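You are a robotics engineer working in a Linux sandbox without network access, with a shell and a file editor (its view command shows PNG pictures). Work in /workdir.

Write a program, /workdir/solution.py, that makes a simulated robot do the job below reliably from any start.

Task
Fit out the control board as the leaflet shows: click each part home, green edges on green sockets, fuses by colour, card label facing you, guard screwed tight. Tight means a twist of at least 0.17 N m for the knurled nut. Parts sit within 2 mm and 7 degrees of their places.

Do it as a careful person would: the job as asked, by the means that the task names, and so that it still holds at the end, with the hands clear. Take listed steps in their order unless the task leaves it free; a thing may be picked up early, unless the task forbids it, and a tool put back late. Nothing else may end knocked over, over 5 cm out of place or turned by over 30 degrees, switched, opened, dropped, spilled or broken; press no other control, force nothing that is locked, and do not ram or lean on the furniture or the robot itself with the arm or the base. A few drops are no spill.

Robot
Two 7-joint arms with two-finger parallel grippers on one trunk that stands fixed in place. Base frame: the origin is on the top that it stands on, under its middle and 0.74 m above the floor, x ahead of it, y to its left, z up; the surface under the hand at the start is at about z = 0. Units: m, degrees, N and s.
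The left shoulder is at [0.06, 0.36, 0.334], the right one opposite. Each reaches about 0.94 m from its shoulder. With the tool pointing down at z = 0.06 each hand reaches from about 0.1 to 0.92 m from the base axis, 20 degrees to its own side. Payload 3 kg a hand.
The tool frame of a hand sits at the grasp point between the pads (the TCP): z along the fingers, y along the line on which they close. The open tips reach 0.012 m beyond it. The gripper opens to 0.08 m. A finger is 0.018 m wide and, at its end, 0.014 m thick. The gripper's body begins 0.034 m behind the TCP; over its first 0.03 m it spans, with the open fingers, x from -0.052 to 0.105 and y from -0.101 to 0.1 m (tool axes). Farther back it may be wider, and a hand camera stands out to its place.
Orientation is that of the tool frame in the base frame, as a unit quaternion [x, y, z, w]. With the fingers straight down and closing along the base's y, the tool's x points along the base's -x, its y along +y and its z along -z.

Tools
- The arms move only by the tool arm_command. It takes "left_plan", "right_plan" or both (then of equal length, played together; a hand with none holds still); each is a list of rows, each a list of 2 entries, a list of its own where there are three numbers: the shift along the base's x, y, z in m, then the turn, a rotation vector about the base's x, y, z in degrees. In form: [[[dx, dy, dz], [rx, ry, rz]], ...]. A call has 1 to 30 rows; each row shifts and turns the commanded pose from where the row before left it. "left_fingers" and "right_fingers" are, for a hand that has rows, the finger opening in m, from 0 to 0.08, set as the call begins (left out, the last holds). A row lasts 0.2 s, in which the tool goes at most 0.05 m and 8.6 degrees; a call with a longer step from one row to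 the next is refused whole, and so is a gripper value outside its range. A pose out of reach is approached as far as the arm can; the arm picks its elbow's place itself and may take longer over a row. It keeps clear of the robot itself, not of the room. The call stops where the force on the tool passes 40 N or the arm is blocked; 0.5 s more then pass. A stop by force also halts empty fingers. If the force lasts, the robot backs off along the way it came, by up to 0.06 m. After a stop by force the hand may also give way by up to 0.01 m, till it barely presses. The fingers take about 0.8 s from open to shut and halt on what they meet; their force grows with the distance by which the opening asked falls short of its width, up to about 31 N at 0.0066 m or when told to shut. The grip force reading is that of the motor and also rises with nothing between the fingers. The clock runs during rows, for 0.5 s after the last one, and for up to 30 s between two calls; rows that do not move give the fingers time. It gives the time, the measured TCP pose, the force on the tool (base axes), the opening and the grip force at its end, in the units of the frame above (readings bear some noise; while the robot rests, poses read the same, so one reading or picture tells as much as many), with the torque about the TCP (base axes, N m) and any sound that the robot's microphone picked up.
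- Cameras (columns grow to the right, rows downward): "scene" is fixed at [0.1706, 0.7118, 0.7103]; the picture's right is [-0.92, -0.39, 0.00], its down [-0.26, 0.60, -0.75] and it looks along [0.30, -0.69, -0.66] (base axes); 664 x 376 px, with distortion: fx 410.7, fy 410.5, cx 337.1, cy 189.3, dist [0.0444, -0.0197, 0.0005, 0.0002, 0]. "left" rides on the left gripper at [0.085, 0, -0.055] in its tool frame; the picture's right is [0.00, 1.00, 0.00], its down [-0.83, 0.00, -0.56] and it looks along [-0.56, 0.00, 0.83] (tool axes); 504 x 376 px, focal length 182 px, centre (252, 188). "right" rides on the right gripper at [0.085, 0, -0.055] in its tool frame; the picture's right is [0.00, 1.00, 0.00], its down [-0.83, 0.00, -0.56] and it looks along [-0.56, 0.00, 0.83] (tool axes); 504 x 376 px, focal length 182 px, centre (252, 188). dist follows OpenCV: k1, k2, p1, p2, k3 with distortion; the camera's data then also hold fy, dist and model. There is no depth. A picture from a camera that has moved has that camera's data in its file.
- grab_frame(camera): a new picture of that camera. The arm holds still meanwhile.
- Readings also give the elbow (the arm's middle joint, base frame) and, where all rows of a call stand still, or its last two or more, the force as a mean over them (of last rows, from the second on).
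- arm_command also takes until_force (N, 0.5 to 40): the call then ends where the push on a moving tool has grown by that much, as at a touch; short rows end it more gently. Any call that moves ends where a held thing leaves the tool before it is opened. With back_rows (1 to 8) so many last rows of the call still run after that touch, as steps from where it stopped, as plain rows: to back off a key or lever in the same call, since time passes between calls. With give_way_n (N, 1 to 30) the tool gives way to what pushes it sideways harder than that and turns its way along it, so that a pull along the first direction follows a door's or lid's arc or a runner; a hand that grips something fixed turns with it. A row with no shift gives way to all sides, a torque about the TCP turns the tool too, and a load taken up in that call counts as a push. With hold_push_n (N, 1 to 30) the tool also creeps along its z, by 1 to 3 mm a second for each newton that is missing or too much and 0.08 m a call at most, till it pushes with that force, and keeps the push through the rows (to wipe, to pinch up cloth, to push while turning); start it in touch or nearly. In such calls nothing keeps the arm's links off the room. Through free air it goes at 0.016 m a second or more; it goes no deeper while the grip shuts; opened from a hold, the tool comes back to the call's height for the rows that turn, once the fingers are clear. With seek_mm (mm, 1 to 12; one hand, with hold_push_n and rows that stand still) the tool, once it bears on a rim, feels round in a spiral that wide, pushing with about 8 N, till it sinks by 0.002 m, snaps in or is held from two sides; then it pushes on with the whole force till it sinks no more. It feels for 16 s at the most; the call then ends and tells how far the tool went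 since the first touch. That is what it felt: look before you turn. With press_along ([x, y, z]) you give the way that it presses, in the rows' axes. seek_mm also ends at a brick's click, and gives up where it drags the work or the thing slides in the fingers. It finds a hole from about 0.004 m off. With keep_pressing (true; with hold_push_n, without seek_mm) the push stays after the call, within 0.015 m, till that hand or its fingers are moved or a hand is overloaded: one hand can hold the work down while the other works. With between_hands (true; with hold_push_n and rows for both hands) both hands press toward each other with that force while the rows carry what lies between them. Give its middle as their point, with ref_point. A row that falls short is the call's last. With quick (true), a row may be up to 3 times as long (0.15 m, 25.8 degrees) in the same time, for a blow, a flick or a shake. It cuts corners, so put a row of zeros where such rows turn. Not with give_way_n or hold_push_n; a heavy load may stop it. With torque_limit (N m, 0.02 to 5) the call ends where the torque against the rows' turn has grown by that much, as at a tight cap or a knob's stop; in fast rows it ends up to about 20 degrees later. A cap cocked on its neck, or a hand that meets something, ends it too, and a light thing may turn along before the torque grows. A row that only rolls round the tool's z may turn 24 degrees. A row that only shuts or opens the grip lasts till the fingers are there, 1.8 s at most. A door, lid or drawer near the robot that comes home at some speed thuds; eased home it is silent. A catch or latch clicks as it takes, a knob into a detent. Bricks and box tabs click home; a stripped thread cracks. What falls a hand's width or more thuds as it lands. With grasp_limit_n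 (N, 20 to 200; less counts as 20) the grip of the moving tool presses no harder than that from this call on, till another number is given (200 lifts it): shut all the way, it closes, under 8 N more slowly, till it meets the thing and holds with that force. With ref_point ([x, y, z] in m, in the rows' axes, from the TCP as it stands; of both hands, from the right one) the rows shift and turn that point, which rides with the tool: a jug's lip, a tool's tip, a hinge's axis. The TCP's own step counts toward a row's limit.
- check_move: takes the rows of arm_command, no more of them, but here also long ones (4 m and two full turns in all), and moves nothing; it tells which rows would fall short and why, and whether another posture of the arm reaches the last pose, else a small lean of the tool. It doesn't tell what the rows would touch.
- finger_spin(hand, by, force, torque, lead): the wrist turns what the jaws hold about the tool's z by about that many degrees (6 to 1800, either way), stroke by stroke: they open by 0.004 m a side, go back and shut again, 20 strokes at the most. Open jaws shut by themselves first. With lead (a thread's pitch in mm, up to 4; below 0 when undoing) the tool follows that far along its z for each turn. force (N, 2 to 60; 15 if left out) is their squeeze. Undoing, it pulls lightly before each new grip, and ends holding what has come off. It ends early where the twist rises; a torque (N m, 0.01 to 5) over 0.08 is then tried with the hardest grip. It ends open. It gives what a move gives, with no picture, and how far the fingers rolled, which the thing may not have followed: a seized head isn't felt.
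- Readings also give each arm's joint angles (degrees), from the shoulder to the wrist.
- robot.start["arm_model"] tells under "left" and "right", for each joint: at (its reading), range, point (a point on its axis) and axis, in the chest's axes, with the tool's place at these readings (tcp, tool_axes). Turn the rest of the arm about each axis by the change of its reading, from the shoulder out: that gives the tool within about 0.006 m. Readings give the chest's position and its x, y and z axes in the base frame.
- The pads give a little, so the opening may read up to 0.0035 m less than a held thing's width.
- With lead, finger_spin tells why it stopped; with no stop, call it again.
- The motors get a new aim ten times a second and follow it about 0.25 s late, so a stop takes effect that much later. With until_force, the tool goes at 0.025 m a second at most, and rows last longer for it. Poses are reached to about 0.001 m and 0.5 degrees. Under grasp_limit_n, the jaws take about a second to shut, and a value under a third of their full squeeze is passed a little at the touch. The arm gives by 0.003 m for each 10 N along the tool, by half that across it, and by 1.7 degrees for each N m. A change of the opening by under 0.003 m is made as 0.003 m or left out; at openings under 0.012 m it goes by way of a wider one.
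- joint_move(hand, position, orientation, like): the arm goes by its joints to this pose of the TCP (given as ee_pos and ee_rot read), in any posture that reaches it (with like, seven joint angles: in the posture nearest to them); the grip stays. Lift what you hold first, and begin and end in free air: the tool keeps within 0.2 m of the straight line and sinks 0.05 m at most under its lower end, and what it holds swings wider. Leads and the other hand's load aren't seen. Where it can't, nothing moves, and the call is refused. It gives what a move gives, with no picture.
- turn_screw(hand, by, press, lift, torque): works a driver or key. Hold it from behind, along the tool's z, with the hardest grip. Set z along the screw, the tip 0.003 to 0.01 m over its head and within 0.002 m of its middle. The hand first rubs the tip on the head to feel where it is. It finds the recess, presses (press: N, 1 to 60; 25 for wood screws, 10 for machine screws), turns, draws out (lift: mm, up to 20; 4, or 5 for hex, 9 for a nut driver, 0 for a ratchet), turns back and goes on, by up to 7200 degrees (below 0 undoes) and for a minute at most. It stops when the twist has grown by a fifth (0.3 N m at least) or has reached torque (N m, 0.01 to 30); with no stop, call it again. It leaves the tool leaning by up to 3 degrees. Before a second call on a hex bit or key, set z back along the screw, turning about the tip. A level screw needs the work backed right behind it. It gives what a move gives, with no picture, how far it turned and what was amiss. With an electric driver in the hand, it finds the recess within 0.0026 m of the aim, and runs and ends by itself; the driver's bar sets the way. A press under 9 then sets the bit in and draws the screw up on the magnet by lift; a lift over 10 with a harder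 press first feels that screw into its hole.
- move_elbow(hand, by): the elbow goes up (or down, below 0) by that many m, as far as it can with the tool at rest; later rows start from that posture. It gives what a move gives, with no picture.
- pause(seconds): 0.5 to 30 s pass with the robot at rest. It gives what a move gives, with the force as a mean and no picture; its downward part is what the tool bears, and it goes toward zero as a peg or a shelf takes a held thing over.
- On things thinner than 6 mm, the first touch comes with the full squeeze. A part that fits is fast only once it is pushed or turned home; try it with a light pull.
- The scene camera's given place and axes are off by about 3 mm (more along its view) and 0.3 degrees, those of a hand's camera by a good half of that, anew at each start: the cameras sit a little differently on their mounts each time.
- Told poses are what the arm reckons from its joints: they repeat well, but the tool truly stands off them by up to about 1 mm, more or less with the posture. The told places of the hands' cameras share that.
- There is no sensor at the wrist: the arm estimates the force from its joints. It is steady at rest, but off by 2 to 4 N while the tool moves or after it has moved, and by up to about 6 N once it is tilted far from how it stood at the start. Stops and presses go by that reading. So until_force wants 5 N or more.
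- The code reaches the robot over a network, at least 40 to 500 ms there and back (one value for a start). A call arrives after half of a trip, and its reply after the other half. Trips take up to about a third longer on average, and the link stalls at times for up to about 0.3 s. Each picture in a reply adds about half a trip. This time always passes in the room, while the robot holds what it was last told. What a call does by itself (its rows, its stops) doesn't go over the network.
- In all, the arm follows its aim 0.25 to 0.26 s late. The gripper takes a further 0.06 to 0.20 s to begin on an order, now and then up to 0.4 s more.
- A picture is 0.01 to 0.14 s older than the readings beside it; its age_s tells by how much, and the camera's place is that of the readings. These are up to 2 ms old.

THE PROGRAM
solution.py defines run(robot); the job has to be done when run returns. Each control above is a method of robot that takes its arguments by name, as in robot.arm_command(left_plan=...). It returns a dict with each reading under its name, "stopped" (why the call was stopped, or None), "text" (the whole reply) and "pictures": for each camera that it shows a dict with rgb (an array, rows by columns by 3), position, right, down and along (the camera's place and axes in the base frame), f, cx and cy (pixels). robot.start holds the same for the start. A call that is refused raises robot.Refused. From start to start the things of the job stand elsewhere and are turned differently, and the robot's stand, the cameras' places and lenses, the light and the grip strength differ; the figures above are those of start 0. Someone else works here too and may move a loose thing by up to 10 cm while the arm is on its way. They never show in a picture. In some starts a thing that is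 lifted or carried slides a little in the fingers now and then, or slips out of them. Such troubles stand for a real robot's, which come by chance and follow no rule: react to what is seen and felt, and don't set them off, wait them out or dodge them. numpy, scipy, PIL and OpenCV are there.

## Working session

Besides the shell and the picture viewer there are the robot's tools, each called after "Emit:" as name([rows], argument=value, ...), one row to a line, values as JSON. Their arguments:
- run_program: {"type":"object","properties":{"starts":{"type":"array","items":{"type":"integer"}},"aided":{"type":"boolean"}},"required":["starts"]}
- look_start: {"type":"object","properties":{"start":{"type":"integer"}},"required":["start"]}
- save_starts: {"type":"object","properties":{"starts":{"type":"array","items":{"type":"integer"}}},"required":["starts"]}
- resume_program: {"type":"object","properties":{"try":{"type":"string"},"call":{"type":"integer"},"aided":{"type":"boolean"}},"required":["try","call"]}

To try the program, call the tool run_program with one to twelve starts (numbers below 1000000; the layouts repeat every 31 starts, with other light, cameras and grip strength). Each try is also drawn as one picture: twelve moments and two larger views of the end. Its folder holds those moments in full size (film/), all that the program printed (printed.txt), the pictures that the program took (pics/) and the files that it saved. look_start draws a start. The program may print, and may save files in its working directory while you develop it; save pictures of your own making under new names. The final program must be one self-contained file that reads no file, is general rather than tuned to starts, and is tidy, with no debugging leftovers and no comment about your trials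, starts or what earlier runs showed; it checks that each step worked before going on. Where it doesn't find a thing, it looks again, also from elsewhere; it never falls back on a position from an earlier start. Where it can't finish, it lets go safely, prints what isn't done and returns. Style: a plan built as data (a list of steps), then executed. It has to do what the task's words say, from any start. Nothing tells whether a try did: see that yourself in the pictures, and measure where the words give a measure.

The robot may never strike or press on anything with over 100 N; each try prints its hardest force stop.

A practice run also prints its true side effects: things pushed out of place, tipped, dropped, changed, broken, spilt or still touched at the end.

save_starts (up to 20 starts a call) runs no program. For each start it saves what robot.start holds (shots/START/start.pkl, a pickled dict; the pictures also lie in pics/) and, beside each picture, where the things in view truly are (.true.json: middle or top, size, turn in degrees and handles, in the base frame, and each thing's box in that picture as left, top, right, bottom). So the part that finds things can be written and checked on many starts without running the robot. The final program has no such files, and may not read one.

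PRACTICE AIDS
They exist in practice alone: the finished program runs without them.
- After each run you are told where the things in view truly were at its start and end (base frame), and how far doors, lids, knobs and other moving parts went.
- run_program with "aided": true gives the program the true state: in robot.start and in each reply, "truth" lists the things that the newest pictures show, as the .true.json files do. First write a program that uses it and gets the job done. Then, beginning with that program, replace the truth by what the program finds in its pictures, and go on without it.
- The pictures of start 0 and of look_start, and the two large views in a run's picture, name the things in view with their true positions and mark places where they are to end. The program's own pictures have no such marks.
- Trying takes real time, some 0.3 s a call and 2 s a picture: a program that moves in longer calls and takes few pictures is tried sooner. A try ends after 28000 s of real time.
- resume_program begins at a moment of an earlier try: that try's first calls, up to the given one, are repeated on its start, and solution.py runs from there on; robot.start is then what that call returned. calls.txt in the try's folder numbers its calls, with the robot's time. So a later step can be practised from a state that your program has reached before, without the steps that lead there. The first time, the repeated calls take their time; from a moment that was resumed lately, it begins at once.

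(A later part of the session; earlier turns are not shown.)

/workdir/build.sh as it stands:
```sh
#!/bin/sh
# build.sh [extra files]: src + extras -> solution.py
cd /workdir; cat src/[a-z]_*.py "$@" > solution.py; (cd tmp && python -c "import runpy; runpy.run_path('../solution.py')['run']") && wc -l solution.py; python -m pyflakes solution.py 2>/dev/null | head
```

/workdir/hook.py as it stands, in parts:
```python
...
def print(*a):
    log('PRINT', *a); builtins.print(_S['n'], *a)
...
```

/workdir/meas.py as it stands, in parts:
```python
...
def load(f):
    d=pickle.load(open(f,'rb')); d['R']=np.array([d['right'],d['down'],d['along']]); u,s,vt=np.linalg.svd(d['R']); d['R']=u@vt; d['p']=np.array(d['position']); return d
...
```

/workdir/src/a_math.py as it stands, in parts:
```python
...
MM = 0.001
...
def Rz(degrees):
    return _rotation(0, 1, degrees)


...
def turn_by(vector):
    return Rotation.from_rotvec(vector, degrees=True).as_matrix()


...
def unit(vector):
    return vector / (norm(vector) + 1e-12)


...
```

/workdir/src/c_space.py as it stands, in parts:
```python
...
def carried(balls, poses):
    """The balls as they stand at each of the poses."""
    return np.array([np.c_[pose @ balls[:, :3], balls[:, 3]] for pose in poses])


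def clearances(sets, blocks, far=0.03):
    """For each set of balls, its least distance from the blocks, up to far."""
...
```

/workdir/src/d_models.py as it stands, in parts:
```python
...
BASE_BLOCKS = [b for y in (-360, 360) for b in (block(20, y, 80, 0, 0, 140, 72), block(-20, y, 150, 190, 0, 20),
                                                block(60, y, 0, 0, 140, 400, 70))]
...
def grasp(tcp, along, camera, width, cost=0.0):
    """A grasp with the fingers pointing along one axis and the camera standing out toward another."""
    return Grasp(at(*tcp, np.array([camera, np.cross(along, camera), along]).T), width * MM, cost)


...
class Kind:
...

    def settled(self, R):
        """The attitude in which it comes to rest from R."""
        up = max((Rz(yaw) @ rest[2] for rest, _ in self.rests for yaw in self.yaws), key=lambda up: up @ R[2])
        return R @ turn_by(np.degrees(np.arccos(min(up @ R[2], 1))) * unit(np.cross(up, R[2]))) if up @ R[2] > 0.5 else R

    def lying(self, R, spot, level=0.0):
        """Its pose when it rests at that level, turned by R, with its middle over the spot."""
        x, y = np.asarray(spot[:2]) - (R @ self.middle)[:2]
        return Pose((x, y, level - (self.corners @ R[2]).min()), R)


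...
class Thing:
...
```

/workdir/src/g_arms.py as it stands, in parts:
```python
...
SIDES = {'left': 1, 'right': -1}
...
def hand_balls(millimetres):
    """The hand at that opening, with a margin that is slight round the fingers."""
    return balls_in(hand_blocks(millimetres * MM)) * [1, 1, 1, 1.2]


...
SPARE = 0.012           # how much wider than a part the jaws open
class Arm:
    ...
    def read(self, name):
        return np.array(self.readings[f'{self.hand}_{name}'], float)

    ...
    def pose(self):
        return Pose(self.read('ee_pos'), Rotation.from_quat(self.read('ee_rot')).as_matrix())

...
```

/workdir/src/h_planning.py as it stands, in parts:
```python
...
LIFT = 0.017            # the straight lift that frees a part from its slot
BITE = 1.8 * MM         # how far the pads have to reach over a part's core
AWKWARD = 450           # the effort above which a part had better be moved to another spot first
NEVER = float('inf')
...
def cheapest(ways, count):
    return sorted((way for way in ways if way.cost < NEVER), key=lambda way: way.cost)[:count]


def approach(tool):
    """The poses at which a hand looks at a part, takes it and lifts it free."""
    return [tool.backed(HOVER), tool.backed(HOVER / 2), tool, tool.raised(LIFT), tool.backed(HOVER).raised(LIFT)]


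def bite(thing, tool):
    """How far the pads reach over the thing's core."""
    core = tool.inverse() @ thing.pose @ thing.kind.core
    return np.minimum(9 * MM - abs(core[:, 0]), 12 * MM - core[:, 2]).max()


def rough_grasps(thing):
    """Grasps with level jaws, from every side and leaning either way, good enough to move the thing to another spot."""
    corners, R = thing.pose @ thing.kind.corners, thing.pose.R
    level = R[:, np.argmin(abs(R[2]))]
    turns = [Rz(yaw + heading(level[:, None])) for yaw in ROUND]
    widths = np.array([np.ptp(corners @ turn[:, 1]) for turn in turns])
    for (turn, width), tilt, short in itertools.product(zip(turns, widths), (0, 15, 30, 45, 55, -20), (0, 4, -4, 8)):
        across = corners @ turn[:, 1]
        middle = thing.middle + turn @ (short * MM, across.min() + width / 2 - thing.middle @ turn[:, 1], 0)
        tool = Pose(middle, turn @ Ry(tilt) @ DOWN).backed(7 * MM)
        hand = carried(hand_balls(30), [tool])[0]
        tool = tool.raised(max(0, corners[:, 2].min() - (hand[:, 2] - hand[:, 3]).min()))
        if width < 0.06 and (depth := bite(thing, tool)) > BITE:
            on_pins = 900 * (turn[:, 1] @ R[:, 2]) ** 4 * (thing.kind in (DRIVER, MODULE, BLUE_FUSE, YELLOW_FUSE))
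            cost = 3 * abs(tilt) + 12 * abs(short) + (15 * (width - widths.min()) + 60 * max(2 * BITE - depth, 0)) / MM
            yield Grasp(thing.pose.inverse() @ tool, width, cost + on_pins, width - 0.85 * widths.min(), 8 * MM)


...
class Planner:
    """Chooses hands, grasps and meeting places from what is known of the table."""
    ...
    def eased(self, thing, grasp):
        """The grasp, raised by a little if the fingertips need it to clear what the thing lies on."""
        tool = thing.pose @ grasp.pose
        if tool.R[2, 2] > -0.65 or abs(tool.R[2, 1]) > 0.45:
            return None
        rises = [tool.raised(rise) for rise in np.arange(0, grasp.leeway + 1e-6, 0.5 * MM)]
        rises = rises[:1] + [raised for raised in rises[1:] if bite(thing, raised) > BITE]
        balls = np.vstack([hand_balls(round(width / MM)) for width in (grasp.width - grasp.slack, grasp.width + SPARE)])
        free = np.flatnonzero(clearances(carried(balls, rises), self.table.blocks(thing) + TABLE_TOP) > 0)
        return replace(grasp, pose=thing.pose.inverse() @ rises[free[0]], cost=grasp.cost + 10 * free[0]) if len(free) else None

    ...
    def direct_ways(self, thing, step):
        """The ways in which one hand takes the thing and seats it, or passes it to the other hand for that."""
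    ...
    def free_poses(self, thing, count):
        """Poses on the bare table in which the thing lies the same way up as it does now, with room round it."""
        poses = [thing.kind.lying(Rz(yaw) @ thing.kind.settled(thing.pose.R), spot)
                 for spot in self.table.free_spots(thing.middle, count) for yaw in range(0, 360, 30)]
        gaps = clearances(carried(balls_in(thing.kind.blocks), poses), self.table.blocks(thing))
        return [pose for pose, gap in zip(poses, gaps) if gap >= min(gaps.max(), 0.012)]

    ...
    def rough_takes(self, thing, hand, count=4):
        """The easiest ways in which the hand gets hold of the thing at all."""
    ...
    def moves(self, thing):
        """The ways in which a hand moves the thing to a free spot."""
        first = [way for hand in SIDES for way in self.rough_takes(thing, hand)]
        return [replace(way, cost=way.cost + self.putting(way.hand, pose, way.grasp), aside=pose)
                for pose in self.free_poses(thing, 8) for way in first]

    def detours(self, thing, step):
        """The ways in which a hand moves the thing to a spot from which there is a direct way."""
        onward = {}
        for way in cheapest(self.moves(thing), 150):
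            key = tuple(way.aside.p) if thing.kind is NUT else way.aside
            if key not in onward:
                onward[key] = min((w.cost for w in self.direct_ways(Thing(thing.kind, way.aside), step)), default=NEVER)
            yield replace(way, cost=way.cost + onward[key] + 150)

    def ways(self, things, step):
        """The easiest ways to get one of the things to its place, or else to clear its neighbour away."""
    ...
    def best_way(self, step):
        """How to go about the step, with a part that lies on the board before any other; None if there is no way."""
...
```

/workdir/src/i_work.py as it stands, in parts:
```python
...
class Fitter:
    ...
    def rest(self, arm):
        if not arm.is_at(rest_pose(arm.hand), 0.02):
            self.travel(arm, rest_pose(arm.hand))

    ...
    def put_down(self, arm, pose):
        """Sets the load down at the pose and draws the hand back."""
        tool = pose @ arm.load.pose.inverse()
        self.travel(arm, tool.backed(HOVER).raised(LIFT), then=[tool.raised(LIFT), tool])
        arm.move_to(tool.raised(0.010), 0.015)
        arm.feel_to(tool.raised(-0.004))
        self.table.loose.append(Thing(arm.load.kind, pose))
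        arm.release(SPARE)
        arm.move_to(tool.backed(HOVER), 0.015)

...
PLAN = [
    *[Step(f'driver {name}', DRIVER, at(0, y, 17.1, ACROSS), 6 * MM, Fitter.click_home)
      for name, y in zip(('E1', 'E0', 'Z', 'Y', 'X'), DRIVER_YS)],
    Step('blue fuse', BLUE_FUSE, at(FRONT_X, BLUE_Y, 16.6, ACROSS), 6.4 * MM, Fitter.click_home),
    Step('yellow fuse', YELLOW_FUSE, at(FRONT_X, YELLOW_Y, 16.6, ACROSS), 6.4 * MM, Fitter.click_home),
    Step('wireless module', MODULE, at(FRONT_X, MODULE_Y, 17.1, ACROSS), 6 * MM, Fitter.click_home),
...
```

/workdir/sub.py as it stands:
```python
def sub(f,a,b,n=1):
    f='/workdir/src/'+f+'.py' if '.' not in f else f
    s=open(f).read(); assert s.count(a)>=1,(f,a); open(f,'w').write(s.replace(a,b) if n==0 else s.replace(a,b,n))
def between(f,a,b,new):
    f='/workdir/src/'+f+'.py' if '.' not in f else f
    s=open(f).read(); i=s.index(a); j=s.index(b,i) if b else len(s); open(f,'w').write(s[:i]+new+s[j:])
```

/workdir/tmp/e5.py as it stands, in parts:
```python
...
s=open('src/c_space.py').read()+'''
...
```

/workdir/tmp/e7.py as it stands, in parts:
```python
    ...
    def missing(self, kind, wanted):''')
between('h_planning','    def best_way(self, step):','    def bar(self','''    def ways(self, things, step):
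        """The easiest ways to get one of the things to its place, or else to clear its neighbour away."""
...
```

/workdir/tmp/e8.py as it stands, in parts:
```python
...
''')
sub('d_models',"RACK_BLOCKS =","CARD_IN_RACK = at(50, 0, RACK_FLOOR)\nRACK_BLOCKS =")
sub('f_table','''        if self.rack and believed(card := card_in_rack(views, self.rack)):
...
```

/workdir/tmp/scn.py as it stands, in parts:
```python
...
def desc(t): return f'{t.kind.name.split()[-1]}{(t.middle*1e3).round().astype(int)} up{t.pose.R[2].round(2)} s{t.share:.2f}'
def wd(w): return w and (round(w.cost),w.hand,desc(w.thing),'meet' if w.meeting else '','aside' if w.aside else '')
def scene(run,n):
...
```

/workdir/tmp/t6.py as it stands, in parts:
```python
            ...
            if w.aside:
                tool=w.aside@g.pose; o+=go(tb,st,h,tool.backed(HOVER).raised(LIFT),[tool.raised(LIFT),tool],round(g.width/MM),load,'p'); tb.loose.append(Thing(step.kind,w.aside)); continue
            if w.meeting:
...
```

```bash
cd /workdir && cat > tmp/b14.py <<'E'
exec(open('/workdir/tmp/scn.py').read())
for a in sys.argv[1:]:
    run,n=a.split(':'); tb,step=scene(run,int(n)); pl=Planner(tb); t0=time.time(); w=pl.best_way(step); print(a,step.name,wd(w),'t%.0f'%(time.time()-t0))
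    for th in [t for t in tb.loose if t.kind is step.kind]:
        print('  ',desc(th))
        for h in SIDES:
            for w in pl.rough_takes(th,h):
                tool=th.pose@w.grasp.pose
                print('     ',h,round(w.cost),'g%.0f'%w.grasp.cost,'w%.1f'%(w.grasp.width*1e3),'bite %.1f'%(bite(th,tool)*1e3),(tool.p*1e3).round(),tool.R[:,2].round(2),tool.R[:,1].round(2),'base %.0f'%(1e3*clearances(carried(hand_balls(round((w.grasp.width+SPARE)/MM)),approach(tool)),BASE_BLOCKS).min()))
E
(./py tmp/b14.py 031_start168:380 031_start169:333 > tmp/o1.txt &  ./py tmp/b14.py 031_start159:1 031_start159:400 031_start185:312 > tmp/o2.txt; wait); cat tmp/o1.txt tmp/o2.txt
```

```text
031_start168:380 driver X (1115, 'right', 'driver[166 304   8] up[ 0.97  0.   -0.26] s0.83', '', 'aside') t20
   driver[166 304   8] up[ 0.97  0.   -0.26] s0.83
      left 942 g231 w20.6 bite 4.3 [177. 298.  15.] [-0.62  0.33 -0.71] [ 0.47  0.88 -0.  ] base 15
      left 1052 g268 w22.9 bite 5.1 [176. 296.  15.] [-0.52  0.48 -0.71] [ 0.69  0.73 -0.  ] base 12
      left 1071 g183 w20.6 bite 7.1 [174. 299.  15.] [-0.62  0.33 -0.71] [ 0.47  0.88 -0.  ] base 11
      left 1143 g268 w22.9 bite 5.1 [178. 300.  15.] [-0.69  0.16 -0.71] [ 0.23  0.97 -0.  ] base 13
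      right 881 g231 w20.6 bite 4.3 [177. 298.  15.] [-0.62  0.33 -0.71] [ 0.47  0.88 -0.  ] base 15
      right 1001 g268 w22.9 bite 5.1 [176. 296.  15.] [-0.52  0.48 -0.71] [ 0.69  0.73 -0.  ] base 12
      right 1004 g183 w20.6 bite 7.1 [174. 299.  15.] [-0.62  0.33 -0.71] [ 0.47  0.88 -0.  ] base 11
      right 1071 g268 w22.9 bite 5.1 [178. 300.  15.] [-0.69  0.16 -0.71] [ 0.23  0.97 -0.  ] base 13
031_start169:333 driver X (2064, 'left', 'driver[141 440   9] up[ 0.97  0.   -0.26] s0.82', '', 'aside') t12
   driver[141 440   9] up[ 0.97  0.   -0.26] s0.82
      left 1831 g440 w29.7 bite 8.1 [145. 444.  16.] [-0.18 -0.29 -0.94] [ 0.84 -0.54 -0.  ] base 11
      left 1993 g697 w30.5 bite 8.7 [146. 443.  16.] [-0.25 -0.23 -0.94] [ 0.68 -0.74 -0.  ] base 13
      left 2385 g920 w29.2 bite 8.8 [147. 442.  16.] [-0.3  -0.16 -0.94] [ 0.46 -0.89 -0.  ] base 10
031_start159:1 driver E1 (101, 'left', 'driver[360 293   8] up[ 0.97  0.   -0.26] s0.77', 'meet', '') t2
   driver[ 89 209   8] up[ 0.97  0.   -0.26] s0.84
      left 793 g422 w29.7 bite 8.3 [ 93. 208.  15.] [-0.44  0.24 -0.87] [ 0.48  0.88 -0.  ] base 26
      left 797 g470 w29.7 bite 8.6 [ 96. 206.  15.] [-0.44  0.24 -0.87] [ 0.48  0.88 -0.  ] base 28
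      left 824 g518 w29.7 bite 6.9 [100. 204.  15.] [-0.44  0.24 -0.87] [ 0.48  0.88 -0.  ] base 29
      left 845 g627 w29.7 bite 3.4 [ 94. 207.  23.] [-0.62  0.34 -0.71] [ 0.48  0.88 -0.  ] base 30
      right 504 g422 w29.7 bite 8.3 [ 93. 208.  15.] [-0.44  0.24 -0.87] [ 0.48  0.88 -0.  ] base 26
      right 531 g470 w29.7 bite 8.6 [ 96. 206.  15.] [-0.44  0.24 -0.87] [ 0.48  0.88 -0.  ] base 28
      right 579 g518 w29.7 bite 6.9 [100. 204.  15.] [-0.44  0.24 -0.87] [ 0.48  0.88 -0.  ] base 29
      right 629 g392 w29.7 bite 8.4 [ 89. 206.  15.] [ 0.17  0.3  -0.94] [-0.88  0.48  0.  ] base 26
   driver[173 239   8] up[ 0.97  0.   -0.26] s0.82
      left 501 g187 w22.9 bite 6.9 [176. 237.  18.] [-0.48  0.14 -0.87] [ 0.28  0.96 -0.  ] base 26
      left 530 g235 w22.9 bite 7.2 [180. 236.  18.] [-0.48  0.14 -0.87] [ 0.28  0.96 -0.  ] base 29
      left 564 g283 w22.9 bite 5.2 [183. 235.  18.] [-0.48  0.14 -0.87] [ 0.28  0.96 -0.  ] base 30
      left 615 g340 w26.8 bite 7.4 [177. 233.  18.] [-0.24  0.44 -0.87] [0.88 0.48 0.  ] base 26
      right 289 g157 w22.9 bite 7.1 [175. 237.  18.] [-0.33  0.1  -0.94] [-0.28 -0.96  0.  ] base 30
      right 325 g187 w22.9 bite 6.9 [176. 237.  18.] [-0.48  0.14 -0.87] [ 0.28  0.96 -0.  ] base 26
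      right 336 g205 w22.9 bite 7.7 [179. 236.  18.] [-0.33  0.1  -0.94] [-0.28 -0.96  0.  ] base 30
      right 369 g235 w22.9 bite 7.2 [180. 236.  18.] [-0.48  0.14 -0.87] [ 0.28  0.96 -0.  ] base 29
   driver[204 292   9] up[ 0.97  0.   -0.26] s0.79
      left 205 g135 w20.6 bite 8.3 [209. 292.  15.] [-0.7  -0.06 -0.71] [-0.09  1.    0.  ] base 30
      left 234 g172 w22.9 bite 8.8 [209. 292.  15.] [-0.66 -0.24 -0.71] [-0.34  0.94  0.  ] base 30
      left 244 g183 w20.6 bite 7.1 [213. 293.  15.] [-0.7  -0.06 -0.71] [-0.09  1.    0.  ] base 30
      left 263 g183 w20.6 bite 8.3 [205. 292.  15.] [-0.7  -0.06 -0.71] [-0.09  1.    0.  ] base 30
      right 145 g127 w22.9 bite 8.8 [208. 292.  15.] [-0.47 -0.17 -0.87] [-0.34  0.94  0.  ] base 30
      right 147 g97 w22.9 bite 8.8 [207. 292.  15.] [-0.34  0.06 -0.94] [-0.17 -0.98 -0.  ] base 30
      right 149 g60 w20.6 bite 8.7 [207. 292.  15.] [-0.34 -0.03 -0.94] [ 0.09 -1.   -0.  ] base 30
      right 171 g108 w20.6 bite 8.6 [211. 292.  15.] [-0.34 -0.03 -0.94] [ 0.09 -1.   -0.  ] base 30
   driver[360 293   8] up[ 0.97  0.   -0.26] s0.77
      left 85 g82 w22.9 bite 8.8 [362. 294.  14.] [-0.24  0.1  -0.97] [0.38 0.92 0.  ] base 30
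      left 133 g130 w22.9 bite 8.1 [365. 292.  14.] [-0.24  0.1  -0.97] [0.38 0.92 0.  ] base 30
      left 133 g130 w22.9 bite 8.7 [358. 295.  14.] [-0.24  0.1  -0.97] [0.38 0.92 0.  ] base 30
      left 141 g45 w20.6 bite 8.8 [361. 292.  14.] [-0.21  0.16 -0.97] [0.61 0.79 0.  ] base 30
      right 21 g0 w20.6 bite 8.0 [360. 293.  15.] [ 0. -0. -1.] [0.61 0.79 0.  ] base 30
      right 52 g37 w22.9 bite 8.7 [360. 294.  15.] [ 0. -0. -1.] [0.38 0.92 0.  ] base 30
      right 70 g48 w20.6 bite 8.2 [356. 296.  15.] [ 0. -0. -1.] [0.61 0.79 0.  ] base 30
      right 76 g48 w20.6 bite 7.9 [363. 291.  15.] [ 0. -0. -1.] [0.61 0.79 0.  ] base 30
   driver[96 59  9] up[ 0.97  0.   -0.26] s0.67
      left 521 g150 w20.6 bite 5.4 [97. 62. 19.] [-0.19 -0.46 -0.87] [-0.92  0.38  0.  ] base 30
      left 524 g187 w22.9 bite 6.0 [99. 61. 19.] [-0.3  -0.4  -0.87] [-0.79  0.61 -0.  ] base 30
      left 532 g135 w20.6 bite 7.1 [98. 63. 16.] [-0.27 -0.65 -0.71] [-0.92  0.38  0.  ] base 30
      left 560 g198 w20.6 bite 6.6 [96. 58. 19.] [-0.19 -0.46 -0.87] [-0.92  0.38  0.  ] base 30
      right 369 g187 w22.9 bite 5.0 [98. 60. 20.] [-0.21 -0.27 -0.94] [ 0.79 -0.61  0.  ] base 30
      right 394 g235 w22.9 bite 5.9 [96. 57. 20.] [-0.21 -0.27 -0.94] [ 0.79 -0.61  0.  ] base 30
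      right 400 g263 w22.9 bite 7.3 [93. 54. 19.] [-0.21 -0.27 -0.94] [ 0.79 -0.61  0.  ] base 30
      right 410 g60 w20.6 bite 8.7 [97. 61. 16.] [-0.13 -0.32 -0.94] [ 0.92 -0.38  0.  ] base 30
031_start159:400 blue fuse None t8
   fuse[ 78 -68   6] up[-0.07  0.99  0.11] s0.42
      right 1436 g666 w25.4 bite 2.4 [ 79. -70.  19.] [-0.01  0.34 -0.94] [-1.   -0.03  0.  ] base 30
      right 1448 g947 w23.3 bite 2.3 [ 79. -71.  20.] [-0.14  0.48 -0.87] [ 0.96  0.28 -0.  ] base 30
      right 1477 g714 w25.4 bite 2.6 [ 78. -66.  19.] [-0.01  0.34 -0.94] [-1.   -0.03  0.  ] base 30
      right 1534 g766 w25.4 bite 2.4 [ 78. -62.  19.] [-0.01  0.34 -0.94] [-1.   -0.03  0.  ] base 30
031_start185:312 blue fuse None t12
   fuse[ 105 -111    4] up[-0.3   0.95 -0.01] s0.37
      left 568 g429 w25.7 bite 1.8 [ 105. -110.   17.] [ 0.  0. -1.] [ 0.21  0.98 -0.  ] base 30
      left 568 g429 w25.7 bite 1.8 [ 105. -110.   17.] [ 0.  0. -1.] [-0.21 -0.98  0.  ] base 30
      left 604 g474 w25.7 bite 1.8 [ 107. -111.   18.] [-0.25  0.06 -0.97] [ 0.21  0.98 -0.  ] base 30
      left 617 g477 w25.7 bite 1.8 [ 101. -109.   17.] [ 0.  0. -1.] [ 0.21  0.98 -0.  ] base 30
      right 941 g474 w25.7 bite 1.8 [ 107. -111.   18.] [-0.25  0.06 -0.97] [ 0.21  0.98 -0.  ] base 30
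      right 961 g537 w25.7 bite 2.1 [ 104. -110.   18.] [-0.33  0.07 -0.94] [-0.21 -0.98  0.  ] base 30
      right 990 g794 w25.3 bite 2.0 [ 108. -110.   19.] [-0.5  -0.02 -0.87] [-0.05  1.   -0.  ] base 30
      right 995 g522 w25.7 bite 1.9 [ 103. -110.   18.] [-0.25  0.06 -0.97] [ 0.21  0.98 -0.  ] base 30
```

```bash
cd /workdir && grep -n "settled" src/*.py | cut -c1-170; python - <<'E'
exec(open('sub.py').read())
between('d_models','    def settled(','    def lying(','''    def settled(self, pose):
        """The pose in which it comes to rest when it is let go on the table."""
        R = pose.R
        up = max((Rz(yaw) @ rest[2] for rest, _ in self.rests for yaw in self.yaws), key=lambda up: up @ R[2])
        tipping = turn_by(np.degrees(np.arccos(min(up @ R[2], 1))) * unit(np.cross(up, R[2])))
        return self.lying(R @ tipping if up @ R[2] > 0.5 else R, pose @ self.middle)

''')
sub('h_planning',"Rz(yaw) @ thing.kind.settled(thing.pose.R), spot)","Rz(yaw) @ thing.pose.R, spot)")
sub('h_planning',"""                onward[key] = min((w.cost for w in self.direct_ways(Thing(thing.kind, way.aside), step)), default=NEVER)
""","""                moved = Thing(thing.kind, thing.kind.settled(way.aside))
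                onward[key] = min((direct.cost for direct in self.direct_ways(moved, step)), default=NEVER)
""")
sub('h_planning',"tool.R[2, 2] > -0.65","tool.R[2, 2] > -0.55")
sub('i_work',"self.table.loose.append(Thing(arm.load.kind, pose))","self.table.loose.append(Thing(arm.load.kind, arm.load.kind.settled(pose)))")
sub('tmp/b14.py',"run,n=a.split(':'); tb,step=scene(run,int(n));","run,n,*k=a.split(':'); tb,step=scene(run,int(n)); step=PLAN[int(k[0])] if k else step; tb.loose=[t for t in tb.loose if t.kind in [s.kind for s in PLAN[PLAN.index(step):]]];")
sub('tmp/b14.py',"pl.rough_takes(th,h)","pl.rough_takes(th,h,3)")
sub('tmp/t6.py',"tb.loose.append(Thing(step.kind,w.aside))","tb.loose.append(Thing(step.kind,step.kind.settled(w.aside)))")
E
./build.sh hook.py; (./py tmp/b14.py 031_start168:380 031_start169:333 > tmp/o1.txt &  ./py tmp/b14.py 031_start159:1:5 031_start159:400 031_start185:312 > tmp/o2.txt; wait); cat tmp/o1.txt tmp/o2.txt
```

```text
src/d_models.py:154:    def settled(self, R):
src/h_planning.py:194:        poses = [thing.kind.lying(Rz(yaw) @ thing.kind.settled(thing.pose.R), spot)
2174 solution.py
031_start168:380 driver X (591, 'right', 'driver[166 304   8] up[ 0.97  0.   -0.26] s0.83', '', 'aside') t14
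   driver[166 304   8] up[ 0.97  0.   -0.26] s0.83
      left 308 g175 w20.6 bite 5.3 [171. 301.  19.] [-0.72  0.39 -0.57] [ 0.47  0.88 -0.  ] base 27
      left 344 g250 w22.9 bite 6.1 [173. 298.  18.] [-0.6   0.56 -0.57] [ 0.69  0.73 -0.  ] base 28
      left 365 g202 w22.9 bite 6.3 [171. 300.  18.] [-0.6   0.56 -0.57] [ 0.69  0.73 -0.  ] base 24
      right 329 g175 w20.6 bite 5.3 [171. 301.  19.] [-0.72  0.39 -0.57] [ 0.47  0.88 -0.  ] base 27
      right 380 g250 w22.9 bite 6.1 [173. 298.  18.] [-0.6   0.56 -0.57] [ 0.69  0.73 -0.  ] base 28
      right 396 g202 w22.9 bite 6.3 [171. 300.  18.] [-0.6   0.56 -0.57] [ 0.69  0.73 -0.  ] base 24
031_start169:333 driver X (1084, 'left', 'driver[141 440   9] up[ 0.97  0.   -0.26] s0.82', '', 'aside') t14
   driver[141 440   9] up[ 0.97  0.   -0.26] s0.82
      left 849 g627 w29.7 bite 3.0 [149. 451.  19.] [-0.44 -0.69 -0.57] [-0.84  0.54  0.  ] base 26
      left 898 g545 w29.7 bite 5.0 [147. 447.  19.] [-0.44 -0.69 -0.57] [-0.84  0.54  0.  ] base 23
      left 1013 g497 w29.7 bite 5.9 [145. 444.  19.] [-0.44 -0.69 -0.57] [-0.84  0.54  0.  ] base 19
031_start159:1:5 blue fuse None t9
   fuse[ 99 -72   5] up[0.02 1.   0.03] s0.54
      left 1033 g884 w23.2 bite 1.9 [ 99. -72.  17.] [ 0. -0. -1.] [-0.92 -0.38  0.  ] base 30
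      left 1095 g945 w19.5 bite 1.9 [ 99. -72.  17.] [ 0. -0. -1.] [-0.99 -0.13 -0.  ] base 30
      left 1147 g999 w19.5 bite 1.9 [ 99. -76.  17.] [ 0. -0. -1.] [-0.99 -0.13 -0.  ] base 30
      right 1191 g884 w23.2 bite 1.9 [ 99. -72.  17.] [ 0. -0. -1.] [-0.92 -0.38  0.  ] base 30
      right 1253 g945 w19.5 bite 1.9 [ 99. -72.  17.] [ 0. -0. -1.] [-0.99 -0.13 -0.  ] base 30
      right 1323 g999 w19.5 bite 1.9 [ 99. -76.  17.] [ 0. -0. -1.] [-0.99 -0.13 -0.  ] base 30
031_start159:400 blue fuse None t8
   fuse[ 78 -68   6] up[-0.07  0.99  0.11] s0.42
      right 1436 g666 w25.4 bite 2.4 [ 79. -70.  19.] [-0.01  0.34 -0.94] [-1.   -0.03  0.  ] base 30
      right 1448 g947 w23.3 bite 2.3 [ 79. -71.  20.] [-0.14  0.48 -0.87] [ 0.96  0.28 -0.  ] base 30
      right 1477 g714 w25.4 bite 2.6 [ 78. -66.  19.] [-0.01  0.34 -0.94] [-1.   -0.03  0.  ] base 30
031_start185:312 blue fuse None t13
   fuse[ 105 -111    4] up[-0.3   0.95 -0.01] s0.37
      left 568 g429 w25.7 bite 1.8 [ 105. -110.   17.] [ 0.  0. -1.] [ 0.21  0.98 -0.  ] base 30
      left 568 g429 w25.7 bite 1.8 [ 105. -110.   17.] [ 0.  0. -1.] [-0.21 -0.98  0.  ] base 30
      left 604 g474 w25.7 bite 1.8 [ 107. -111.   18.] [-0.25  0.06 -0.97] [ 0.21  0.98 -0.  ] base 30
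      right 941 g474 w25.7 bite 1.8 [ 107. -111.   18.] [-0.25  0.06 -0.97] [ 0.21  0.98 -0.  ] base 30
      right 961 g537 w25.7 bite 2.1 [ 104. -110.   18.] [-0.33  0.07 -0.94] [-0.21 -0.98  0.  ] base 30
      right 990 g794 w25.3 bite 2.0 [ 108. -110.   19.] [-0.5  -0.02 -0.87] [-0.05  1.   -0.  ] base 30
```

```bash
cd /workdir && cat > tmp/b15.py <<'E'
exec(open('/workdir/tmp/scn.py').read())
tb,step=scene('031_start185',312); pl=Planner(tb)
th=[t for t in tb.loose if t.kind is step.kind][0]
m=pl.moves(th); print(len(m), len(cheapest(m,1000)))
w=cheapest(m,1)
if w:
    w=w[0]; mv=Thing(th.kind,th.kind.settled(w.aside)); print(desc(mv), (mv.pose@mv.kind.corners)[:,2].min())
    for g in mv.kind.passing:
        tool=mv.pose@g.pose; print(tool.p, tool.R[:,2].round(2), bite(mv,tool), pl.eased(mv,g))
else:
    p=m[0].aside; tool=(p@m[0].grasp.pose); print(tool.p, tool.R.round(2))
print([ (round(w.cost),w.hand) for w in pl.ways([th],step)])
E
./py tmp/b15.py
```

```text
768 609
fuse[440   0   2] up[-0.    1.    0.05] s1.00 0.0
[0.44  0.008 0.012] [ 0.   -0.09 -1.  ] 0.0032267759373532396 None
[ 0.44   0.007 -0.008] [-0.    0.02  1.  ] 0.0032267759373532396 None
[0.447 0.008 0.002] [-1.   -0.04  0.  ] 0.006150000000000001 None
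[0.433 0.007 0.002] [ 1.    0.04 -0.  ] 0.00615 None
[]
```

```bash
cd /workdir && python - <<'E'
exec(open('sub.py').read())
sub('h_planning',"BITE = 1.8 * MM ","BITE = 1.4 * MM ")
sub('h_planning',"60 * max(2 * BITE - depth, 0)","100 * max(3.5 * MM - depth, 0)")
E
./build.sh hook.py; (./py tmp/b14.py 031_start185:312 031_start185:1:6  > tmp/o1.txt &  ./py tmp/b14.py 031_start159:1:5 031_start159:400 > tmp/o2.txt; wait); cat tmp/o1.txt tmp/o2.txt; grep -m3 "TRUTH fuse" runs/031_start159/log.txt;  grep -m3 "TRUTH fuse" runs/031_start185/log.txt; cat cond.py | head -20
```

```text
2174 solution.py
031_start185:312 blue fuse (826, 'left', 'fuse[ 105 -111    4] up[-0.3   0.95 -0.01] s0.37', '', 'aside') t17
   fuse[ 105 -111    4] up[-0.3   0.95 -0.01] s0.37
      left 568 g429 w25.7 bite 1.8 [ 105. -110.   17.] [ 0.  0. -1.] [ 0.21  0.98 -0.  ] base 30
      left 568 g429 w25.7 bite 1.8 [ 105. -110.   17.] [ 0.  0. -1.] [-0.21 -0.98  0.  ] base 30
      left 604 g474 w25.7 bite 1.8 [ 107. -111.   18.] [-0.25  0.06 -0.97] [ 0.21  0.98 -0.  ] base 30
      right 853 g539 w25.7 bite 1.5 [ 109. -111.   20.] [-0.49  0.11 -0.87] [ 0.21  0.98 -0.  ] base 30
      right 898 g567 w25.7 bite 1.8 [ 105. -110.   19.] [-0.49  0.11 -0.87] [ 0.21  0.98 -0.  ] base 30
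      right 912 g499 w25.7 bite 1.5 [ 108. -111.   19.] [-0.33  0.07 -0.94] [-0.21 -0.98  0.  ] base 30
031_start185:1:6 yellow fuse (477, 'left', 'fuse[215  43   3] up[0.   1.   0.05] s0.78', '', 'aside') t8
   fuse[215  43   3] up[0.   1.   0.05] s0.78
      left 209 g91 w19.0 bite 3.0 [215.  41.  14.] [ 0.07  0.25 -0.97] [ 0.96 -0.28 -0.  ] base 30
      left 241 g43 w19.0 bite 3.1 [215.  43.  13.] [-0. -0. -1.] [-0.96  0.28  0.  ] base 30
      left 241 g97 w19.0 bite 3.1 [215.  40.  15.] [ 0.1   0.33 -0.94] [-0.96  0.28  0.  ] base 30
      right 191 g43 w19.0 bite 3.1 [215.  43.  13.] [-0. -0. -1.] [-0.96  0.28  0.  ] base 30
      right 191 g43 w19.0 bite 3.1 [215.  43.  13.] [-0. -0. -1.] [ 0.96 -0.28 -0.  ] base 30
      right 226 g82 w21.3 bite 3.1 [214.  43.  13.] [-0. -0. -1.] [ 1.   -0.02  0.  ] base 30
031_start159:1:5 blue fuse (1461, 'left', 'fuse[ 99 -72   5] up[0.02 1.   0.03] s0.54', '', 'aside') t13
   fuse[ 99 -72   5] up[0.02 1.   0.03] s0.54
      left 1031 g882 w23.2 bite 1.9 [ 99. -72.  17.] [ 0. -0. -1.] [-0.92 -0.38  0.  ] base 30
      left 1092 g943 w19.5 bite 1.9 [ 99. -72.  17.] [ 0. -0. -1.] [-0.99 -0.13 -0.  ] base 30
      left 1149 g1001 w19.5 bite 1.9 [ 99. -76.  17.] [ 0. -0. -1.] [-0.99 -0.13 -0.  ] base 30
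      right 1188 g882 w23.2 bite 1.9 [ 99. -72.  17.] [ 0. -0. -1.] [-0.92 -0.38  0.  ] base 30
      right 1250 g943 w19.5 bite 1.9 [ 99. -72.  17.] [ 0. -0. -1.] [-0.99 -0.13 -0.  ] base 30
      right 1324 g1001 w19.5 bite 1.9 [ 99. -76.  17.] [ 0. -0. -1.] [-0.99 -0.13 -0.  ] base 30
031_start159:400 blue fuse (1861, 'right', 'fuse[ 78 -68   6] up[-0.07  0.99  0.11] s0.42', '', 'aside') t10
   fuse[ 78 -68   6] up[-0.07  0.99  0.11] s0.42
      right 1436 g666 w25.4 bite 2.4 [ 79. -70.  19.] [-0.01  0.34 -0.94] [-1.   -0.03  0.  ] base 30
      right 1448 g947 w23.3 bite 2.3 [ 79. -71.  20.] [-0.14  0.48 -0.87] [ 0.96  0.28 -0.  ] base 30
      right 1477 g714 w25.4 bite 2.6 [ 78. -66.  19.] [-0.01  0.34 -0.94] [-1.   -0.03  0.  ] base 30
 339  575.4       TRUTH fuse [0.098, -0.074, 0.007] 97.0 87 err [0.9 0.6 -2.0]
 394  674.8       TRUTH fuse [0.084, -0.07, 0.007] 126.0 87 err [-0.3 1.6 -1.2]
 448  777.8       TRUTH fuse [0.077, -0.07, 0.007] 124.0 87 err [4.3 4.4 -0.8]
 584 1249.9       TRUTH fuse [0.104, -0.112, 0.005] -148.0 87 err [-0.5 -0.2 -2.6]
 593 1273.5       TRUTH fuse [0.104, -0.112, 0.005] -148.0 87 err [-0.3 0.6 -2.5]
 612 1309.8       TRUTH fuse [0.279, -0.143, 0.002] -119.0 87 err [-1.1 -0.8 0.5]
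import sys,re,glob
for f in sorted(glob.glob(f'runs/{sys.argv[1]}/log.txt')):
  L=open(f).read().split('\n'); out=''; st=''
  for i,l in enumerate(L):
    m=re.match(r'\s*(\d+)\s+([\d.]+)\s+(.*)',l)
    if not m: continue
    t=m[3]; pos=re.search(r'-> (\[.*?\])',t)
    if t.startswith('aim ') and '=' not in t: out+=f'\n{f.split("start")[1][:-8]}/{m[1]} {t[4]} {t.split()[-1][:4]}'; st='aim'
    elif t.startswith('load') and st=='aim': out+=' '+re.sub(r'\s+',' ',t)[5:]
    elif t.startswith('aim ='): out+=' A'+re.search(r'\[.*?\]',t)[0]; st=''
    elif t.startswith('gauge ='): out+=' G'+re.search(r'\[.*?\]',t)[0]
    elif t.startswith('lower ='): out+=' %.1f'%(float(t.split()[2])*1e3)
    elif ' mm=' in t: out+=' SEEK'+pos[1]+(' snap' if 'heard' in t else '')
    elif t.startswith('press ='):
        ps=[x for x in L[i-4:i] if '->' in x]; p=max(ps,key=lambda p:float(re.search(r'F \[.*?, .*?, (.*?)\]',p)[1])) if ps else [x for x in L[:i] if '->' in x][-1]
        out+=' P'+t[8]+re.search(r'-> (\[.*?\])',p)[1]+re.search(r'F (\[.*?\])',p)[1].replace(',','')
  print(out,end='')
print()
```

```bash
cd /workdir && cat src/e_seeing.py
```

```text
# ---------------------------------------------------------------- finding things

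TABLE_LOW, TABLE_HIGH = np.array([0.0, -0.60]), np.array([0.72, 0.68])                         # the part that is searched


def table_colour(pictures):
    return np.median(np.vstack([picture['rgb'][:240:4, ::4].reshape(-1, 3) for picture in pictures]), 0)


def hand_view(picture, opening, mount, white):
    """A hand camera's picture as a View. It also bears the tool's pose and the jaws' opening."""
    u, _, vt = np.linalg.svd([picture['right'], picture['down'], picture['along']])
    R = u @ vt
    tool = Pose(picture['position'], R.T) @ CAMERA.inverse()
    view = View((picture['rgb'] / white).astype(np.float32), picture['position'] + R.T @ mount, R, picture['f'],
                (picture['cx'], picture['cy']), (pads_mesh(opening) + knuckles_mesh(opening)).placed(tool))
    view.tool, view.opening = tool, opening
    return view


def contrast(view, others):
    """How each pixel differs from the bare table round it, in opponent colours, and where nothing is in the way."""
    clear = ~covered(view, view.blocker + others, 4)
    table = np.ones_like(view.image)
    for tint, low, high, sigma in ((0.16, 0.5, 1.5, 40), (0.10, 0.72, 1.13, 14)):
        ratio = view.image / table
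        plain = np.ptp(ratio, axis=2) / ratio.mean(2).clip(0.05) < tint
        weight = (clear & plain & (ratio.mean(2) > low) & (ratio.mean(2) < high)).astype(np.float32)[..., None]
        sums = cv2.resize(blurred(shrunk(np.dstack([view.image * weight, weight]), 4), sigma / 4), tuple(view.size))
        table = (sums[..., :3] + 0.02 * table) / (sums[..., 3:] + 0.02)
    return (view.image / table - 1) @ OPPONENT.T * clear[..., None], clear


def discount(view, known):
    """Notes what lies behind any small part in the picture, and takes what that accounts for off its contrast."""
    labels = view.render(known, view.whole)
    colours = np.zeros((labels.max() + 1, 3), np.float32)
    for label in np.unique(labels[view.clear & (labels > 0)]):
        colours[label] = np.median(view.seen[view.clear & (labels == label)], 0)
    view.behind, kernel = colours[labels], np.ones((3, 3), np.uint8)
    view.odd = view.seen - view.seen.clip(cv2.erode(view.behind, kernel), cv2.dilate(view.behind, kernel))


def sampled(image, pixels):
    pixels = (pixels - 0.5).astype(np.float32)
    return cv2.remap(image, pixels[..., 0], pixels[..., 1], cv2.INTER_LINEAR)


def best_first(things):
    return sorted(things, key=lambda thing: -thing.merit)


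def at_rest(kind, spot, level=0.0, step=18):
    """The kind in each of its rests and turns, lying at that level over the spot."""
    return [Thing(kind, kind.lying(Rz(yaw) @ rest, spot, level)) for rest, period in kind.rests for yaw in range(0, period, step)]


def tumbled(kind, spot):
    """The kind in every attitude in which it may come to lie on other things, with its middle at the spot."""
    if kind is GUARD:
        turns = [Rz(yaw) @ Ry(pitch) for yaw in range(0, 180, 6) for pitch in range(-21, 22, 7)]
    else:
        turns = [Rz(yaw) @ Ry(tilt) @ Rz(roll) for yaw in range(0, 360, 24) for tilt in range(0, 181, 30)
                 for roll in range(0, 360 if tilt % 180 and kind is not NUT else 1, 30 if 30 < tilt < 150 else 45)]
    return [Thing(kind, Pose(spot - R @ kind.middle, R)) for R in turns]


def matches(view, guesses, reach, fine=2):
    """Each of the guesses, which share a spot, at its best place within reach of that; the best first."""
    width, reach = np.array([0.007, reach]) * view.f / norm(view.p - guesses[0].middle)
    reach = int(reach) + 1
    odd = (view.odd - blurred(view.odd, width)) * view.clear[..., None]
    odd = cv2.copyMakeBorder(odd, reach, reach, reach, reach, cv2.BORDER_CONSTANT)
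    found = []
    for thing in guesses:
        mesh, middle = thing.mesh, thing.middle
        low, high = window = view.window(mesh, int(1.5 * width))
        if (high - low).min() < 5:
            continue
        colours = (expected_colours(mesh) - 1) @ OPPONENT.T - view.behind[low[1]:high[1], low[0]:high[0]].mean((0, 1))
        colours[0] = 0
        template = shrunk(np.take(colours, view.render(mesh, window, fine), axis=0), fine)
        template = blurred(template, LENS_BLUR) - blurred(template, width)
        around = odd[low[1]:high[1] + 2 * reach, low[0]:high[0] + 2 * reach]
        _, overlap, _, place = cv2.minMaxLoc(cv2.matchTemplate(around, template, cv2.TM_CCORR))
        energy = float((template ** 2).sum()) + 1e-6
        gain = np.clip(overlap / energy, 0.5, 1.2)
        moved = view.point_at(view.project(middle) + np.array(place) - reach, middle[2])
        found.append(Thing(thing.kind, thing.pose.shifted(moved - middle), amount=gain * (2 * overlap - gain * energy)))
    return best_first(found)


GREENS = [MATERIALS.index('green'), MATERIALS.index('mint')]
LYING = (8, 8, 0.5, 15)                 # how far a fit may go: mm along x, y, z, then degrees about z, x, y
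LEANING = (8, 8, 4, 15, 12, 12)


def refined(views, thing, spread=LYING, scales=(1.6, 1.0, 0.6, 0.6), fine=3, context=NOTHING):
    """The thing fitted to the pictures."""
    middle = thing.middle
    pixel = min(norm(view.p - middle) / view.f for view in views)
    turn = np.degrees(pixel / np.linalg.norm(thing.kind.corners - thing.kind.middle, axis=1).max())

    def posed(x):
        R = turn_by(np.r_[x[4:], 0]) @ Rz(x[3]) if len(x) > 4 else Rz(x[3])
        return Pose(middle + x[:3] * MM, R) @ thing.pose.shifted(-middle)

    steps = np.array([pixel / MM] * 3 + [turn] * 3)[:len(spread)] * 0.6
    x, share, amount = fit_model(views, lambda x: thing.kind.mesh.placed(posed(x)), spread, steps, scales, fine, context)
    return Thing(thing.kind, posed(x), share, amount)


def refined_in_hand(view, load, context=NOTHING):
    """The load, which can only slide and swing between the pads, fitted to its own hand's picture."""
    bare = View(view.image, view.p, view.R, view.f, view.centre, knuckles_mesh(view.opening).placed(view.tool))
    context += pads_mesh(view.opening).placed(view.tool)
    swing = np.degrees(0.4 * MM / np.linalg.norm(load.pose @ load.kind.corners, axis=1).max())

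    def fitted(guess, scales, fine):
        def posed(x):
            return Pose(x[:3] * MM, Ry(x[3])) @ guess

        x, share, amount = fit_model([bare], lambda x: load.kind.mesh.placed(view.tool @ posed(x)), (1, 0.3, 1.3, 1),
                                     np.array([0.4, 0.4, 0.4, swing]), scales, fine, context)
        return Thing(load.kind, posed(x), share, amount)

    across = unit(np.cross(Y, load.middle - CAMERA.p))
    rough = [fitted(load.pose.shifted(across * slide * MM), (1.6, 1.0), 2) for slide in (0, -2, 2, -4, 4, -6.5, 6.5)]
    best = max(rough, key=lambda fit: fit.share - 10 * norm(fit.middle - load.middle))
    return fitted(best.pose, (1.0, 0.6, 0.6), 3)


def mark_fit(view, thing):
    """How well the picture bears out the thing's marks: a green and a black edge, or a light label."""
    mesh = thing.mesh
    window = view.window(mesh, 1)
    if (window[1] - window[0]).min() < 3:
        return 0.0
    materials = view.render(mesh + Mesh(view.blocker.quads, 0 * view.blocker.labels), window, 2) // 6
    red, green, blue = view.crop(window).transpose(2, 0, 1)
    if thing.kind is CARD:
        wanted, seen = np.float32(materials == MATERIALS.index('label')), green - 0.7
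    else:
        wanted = np.isin(materials, GREENS) - np.float32(materials == MATERIALS.index('black'))
        seen = (green - np.maximum(red, blue)) / (green + 0.1) - 0.15
    return float((shrunk(wanted, 2) * seen.clip(-0.15, 0.15)).sum())


def turned_about(thing):
    return replace(thing, pose=thing.pose @ Pose(R=Rz(180)))


def is_turned_about(views, thing, evidence):
    """Whether the pictures show the thing's marks on the other side than its pose has them."""
    keyed = thing.kind in (DRIVER, MODULE, CARD)
    return keyed and sum(mark_fit(view, turned_about(thing)) - mark_fit(view, thing) for view in views) > evidence


def right_way_round(views, thing, evidence=2):
    return turned_about(thing) if is_turned_about(views, thing, evidence) else thing


def colours_agree(views, thing):
    """Whether the pictures have the thing's own tints where it lies, rather than those of what is behind it."""
    tints = ((expected_colours(thing.mesh) - 1) @ OPPONENT.T)[:, 1:]
    with_it = without = 0
    for view in views:
        labels = view.render(thing.mesh, view.whole)
        seen = view.seen[labels > 0, 1:]
        with_it += norm(seen - tints[labels[labels > 0]])
        without += norm(seen - view.behind[labels > 0, 1:])
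    return with_it < 0.75 * without


def distinct(things, count):
    """The first few of the things that aren't near copies of one before them."""
    kept = []
    for thing in things:
        if not any(other.kind is thing.kind and norm(turn_between(other.pose.R, thing.pose.R)) < 25
                   and norm(other.middle - thing.middle) < 0.012 for other in kept):
            kept.append(thing)
        if len(kept) == count:
            break
    return kept


def best_views(views, point, count):
    """The pictures that show the point largest, with nothing of the hand before it."""
    def shows(view):
        u, v = view.project(point).astype(int)
        return 8 < u < view.size[0] - 8 and 8 < v < view.size[1] - 8 and view.clear[v - 6:v + 7, u - 6:u + 7].all()

    return sorted(filter(shows, views), key=lambda view: norm(view.p - point))[:count]


def find_leaflet(views, others):
    """The leaflet's pose, from the red pictures printed on it; the other things' red doesn't count."""
    y, z = np.meshgrid(np.arange(-203, 210, 14), np.arange(7, 306, 14))
    red = np.any([(abs(y - py) < wide / 2) & (abs(z - pz) < high / 2) for py, pz, wide, high in LEAFLET_PICTURES], 0)
    points = LEAFLET_FACE @ (np.stack([0 * y, y, z], -1).reshape(-1, 3) * MM)
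    weights = red.ravel() - red.mean()
    maps = []
    for view in views:
        redness = (view.image[..., 0] - view.image[..., 1:].max(2)) / (view.image[..., 0] + 0.2)
        maps.append(np.clip(redness * 6 - 0.5, 0, 1) * ~covered(view, view.blocker + others, 3))
    best = np.array([[0.60, 0.05, 0.0]])
    for spans, counts, sigma, keep in (((0.1, 0.45, 24), (11, 31, 9), 4, 25), ((0.012, 0.015, 3), (5, 3, 3), 2, 4),
                                       ((0.004, 0.008, 1.5), (5, 5, 5), 1.5, 1)):
        around = list(itertools.product(*[np.linspace(-s, s, n) for s, n in zip(spans, counts)]))
        tries = (best[:, None] + around).reshape(-1, 3)
        world = (points @ Rz(tries[:, 2]).transpose(0, 2, 1) + (tries * [1, 1, 0])[:, None]).astype(np.float32)
        scores = sum(sampled(blurred(red_map, sigma), view.project(world)) @ weights for view, red_map in zip(views, maps))
        best = tries[np.argsort(-scores)[:keep]]
    return Pose(best[0] * [1, 1, 0], Rz(best[0, 2]))


def pixel_grid(view):
    return np.dstack(np.meshgrid(*map(np.arange, view.size))) + 0.5


def plan_view(views):
    """The pictures merged into one from straight above, two millimetres to the pixel."""
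    size = np.round((TABLE_HIGH - TABLE_LOW)[::-1] / 0.002).astype(int)
    middle = (TABLE_HIGH + TABLE_LOW) / 2
    plan = View(np.zeros((size[1], size[0], 3), np.float32), np.r_[middle, 20.0], np.array([[0, 1.0, 0], [1, 0, 0], [0, 0, -1]]),
                20 / 0.002, size / 2)
    points = plan.point_at(pixel_grid(plan), 0.007)
    layers = np.array([sampled(view.odd, view.project(points)) for view in views])
    weights = np.array([(sampled(view.clear.astype(np.float32), view.project(points)) > 0.99)
                        / np.linalg.norm(points - view.p, axis=2) ** 6 for view in views])
    plan.seen = ((layers * weights[..., None]).sum(0) / (weights.sum(0)[..., None] + 1e-9)).astype(np.float32)
    plan.clear = weights.sum(0) > 0
    discount(plan, NOTHING)
    return plan


def find_large(views, plan, kind, step):
    """The one board, rack or guard anywhere on the table."""
    guesses = matches(plan, at_rest(kind, plan.p, step=step), 0.64, fine=1)
    fits = [refined(near, guess, scales=(2.5, 1.5, 0.8, 0.6), fine=2) for guess in distinct(guesses, 4)
            if (near := best_views(views, guess.middle, 2))]
    return max(fits, key=lambda thing: thing.share, default=None)


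def coloured(view):
    return np.hypot(view.seen[..., 1], view.seen[..., 2]) > 0.13


def covered(view, mesh, margin):
    return grown(view.render(mesh, view.whole) > 0, margin)


def small_spots(view, mask):
    """The middles of the mask's patches that have about the size of a part."""
    merged = cv2.morphologyEx(mask.astype(np.uint8), cv2.MORPH_CLOSE, np.ones((3, 3), np.uint8))
    _, _, stats, middles = cv2.connectedComponentsWithStats(merged)
    spots = []
    for (_, _, wide, high, area), middle in zip(stats[1:], middles[1:]):
        spot = view.point_at(middle + 0.5, 0.007)
        pixel = norm(spot - view.p) / view.f / MM
        if area * pixel ** 2 > 35 and max(wide, high) * pixel < 62:
            spots.append(spot)
    return spots


def lying_or_leaning(views, thing, context):
    """The thing fitted to the pictures, with another tilt and height only if that explains them much better."""
    lying = refined(views, thing, LYING, (0.8, 0.6), context=context)
    leaning = refined(views, lying, LEANING, (1.2, 0.8, 0.8, 0.6), context=context)
    return leaning if leaning.amount > 1.1 * lying.amount else lying


def recognised(views, kinds, spot, level, context, reach=0.012):
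    """What lies at the spot, and how: pairs of pictures suggest poses, until all of them bear one out."""
    fits = []
    for first in range(0, len(views), 2):
        pair, rough = views[first:first + 2], []
        for kind in kinds:
            found = [distinct(matches(view, at_rest(kind, spot, level), reach), 4) for view in pair]
            rough += [refined(pair, guess, LEANING if level else LYING, (1.2, 0.8), 2, context)
                      for guess in distinct(itertools.chain(*zip(*found)), 3 if len(kinds) > 1 else 5)]
        fits += [refined(views, fit, LYING, (0.8, 0.6, 0.6), 3, context) for fit in distinct(best_first(rough), 3)]
        if any(fit.share > 0.6 for fit in fits):
            break
    return right_way_round(views, best_first(fits)[0]) if fits else None


def tinted(colours, kind):
    """Where the colours have one of the kind's own tints; for the card, where they are black."""
    strength = np.hypot(colours[..., 1], colours[..., 2])
    if kind is CARD:
        return (colours[..., 0] < -0.5) & (strength < 0.08)
    tints = [(OPPONENT @ COLOURS[MATERIALS[material]])[1:] for material in np.unique(kind.mesh.labels // 6)]
    return np.any([colours[..., 1:] @ unit(tint) > np.maximum(0.1, 0.87 * strength) for tint in tints if norm(tint) > 0.2], 0)


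def stray_spots(views, kind, places, count):
    """The points over the places where most pictures have the kind's tints and the known things don't account for them."""
    points, size = places[:, None] + np.arange(0.004, 0.08, 0.004)[:, None] * Z, np.ptp(kind.corners, axis=0).max()
    votes = seeing = 0
    for view in views:
        new = tinted(view.seen, kind) & view.clear & ~grown(tinted(view.behind, kind), 2)
        pixels = view.project(points)
        votes += np.sqrt(sampled(blurred(np.float32(new), 0.2 * size * view.f / view.p[2]), pixels))
        seeing += sampled(np.float32(view.clear), pixels)
    votes, points, spots = (votes / (seeing + 1.5)).ravel(), points.reshape(-1, 3), []
    while len(spots) < count and votes.max() > 0.15:
        spots.append(points[votes.argmax()])
        votes[np.linalg.norm((points - spots[-1]) * [1, 1, 0.3], axis=1) < 0.8 * size] = 0
    return spots


def found_tumbled(views, kind, spot, context):
    """The kind fitted to the pictures near the spot, however it lies there."""
    reach = np.ptp(kind.corners, axis=0).max() / 3
    found = [distinct(matches(view, tumbled(kind, spot), reach), 5) for view in views[:3]]
    rough = [refined(views[:3], guess, LEANING, (2.0, 1.4, 1.0, 0.8), 2, context) for guess in distinct(itertools.chain(*zip(*found)), 10)]
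    fits = [refined(views, fit, LEANING, (1.2, 0.8, 0.6, 0.6), 3, context) for fit in distinct(best_first(rough), 3)]
    return right_way_round(views, best_first(fits)[0]) if fits else None


def card_in_rack(views, rack):
    """The rack, turned so that its long slot is where a card fits the pictures best, and the card upright in it."""
    near, found = best_views(views, rack.middle, 4), []
    for holder in (rack, turned_about(rack)):
        card = Thing(CARD, holder.pose @ CARD_IN_RACK)
        card = turned_about(card) if card.pose.R[0, 1] < 0 else card
        fit = refined(near, card, scales=(0.8, 0.6), context=holder.mesh)
        card = turned_about(card) if is_turned_about(views, fit, 2) else card
        found.append((holder, replace(card, share=fit.share, amount=fit.amount)))
    return max(found, key=lambda pair: pair[1].amount)
```

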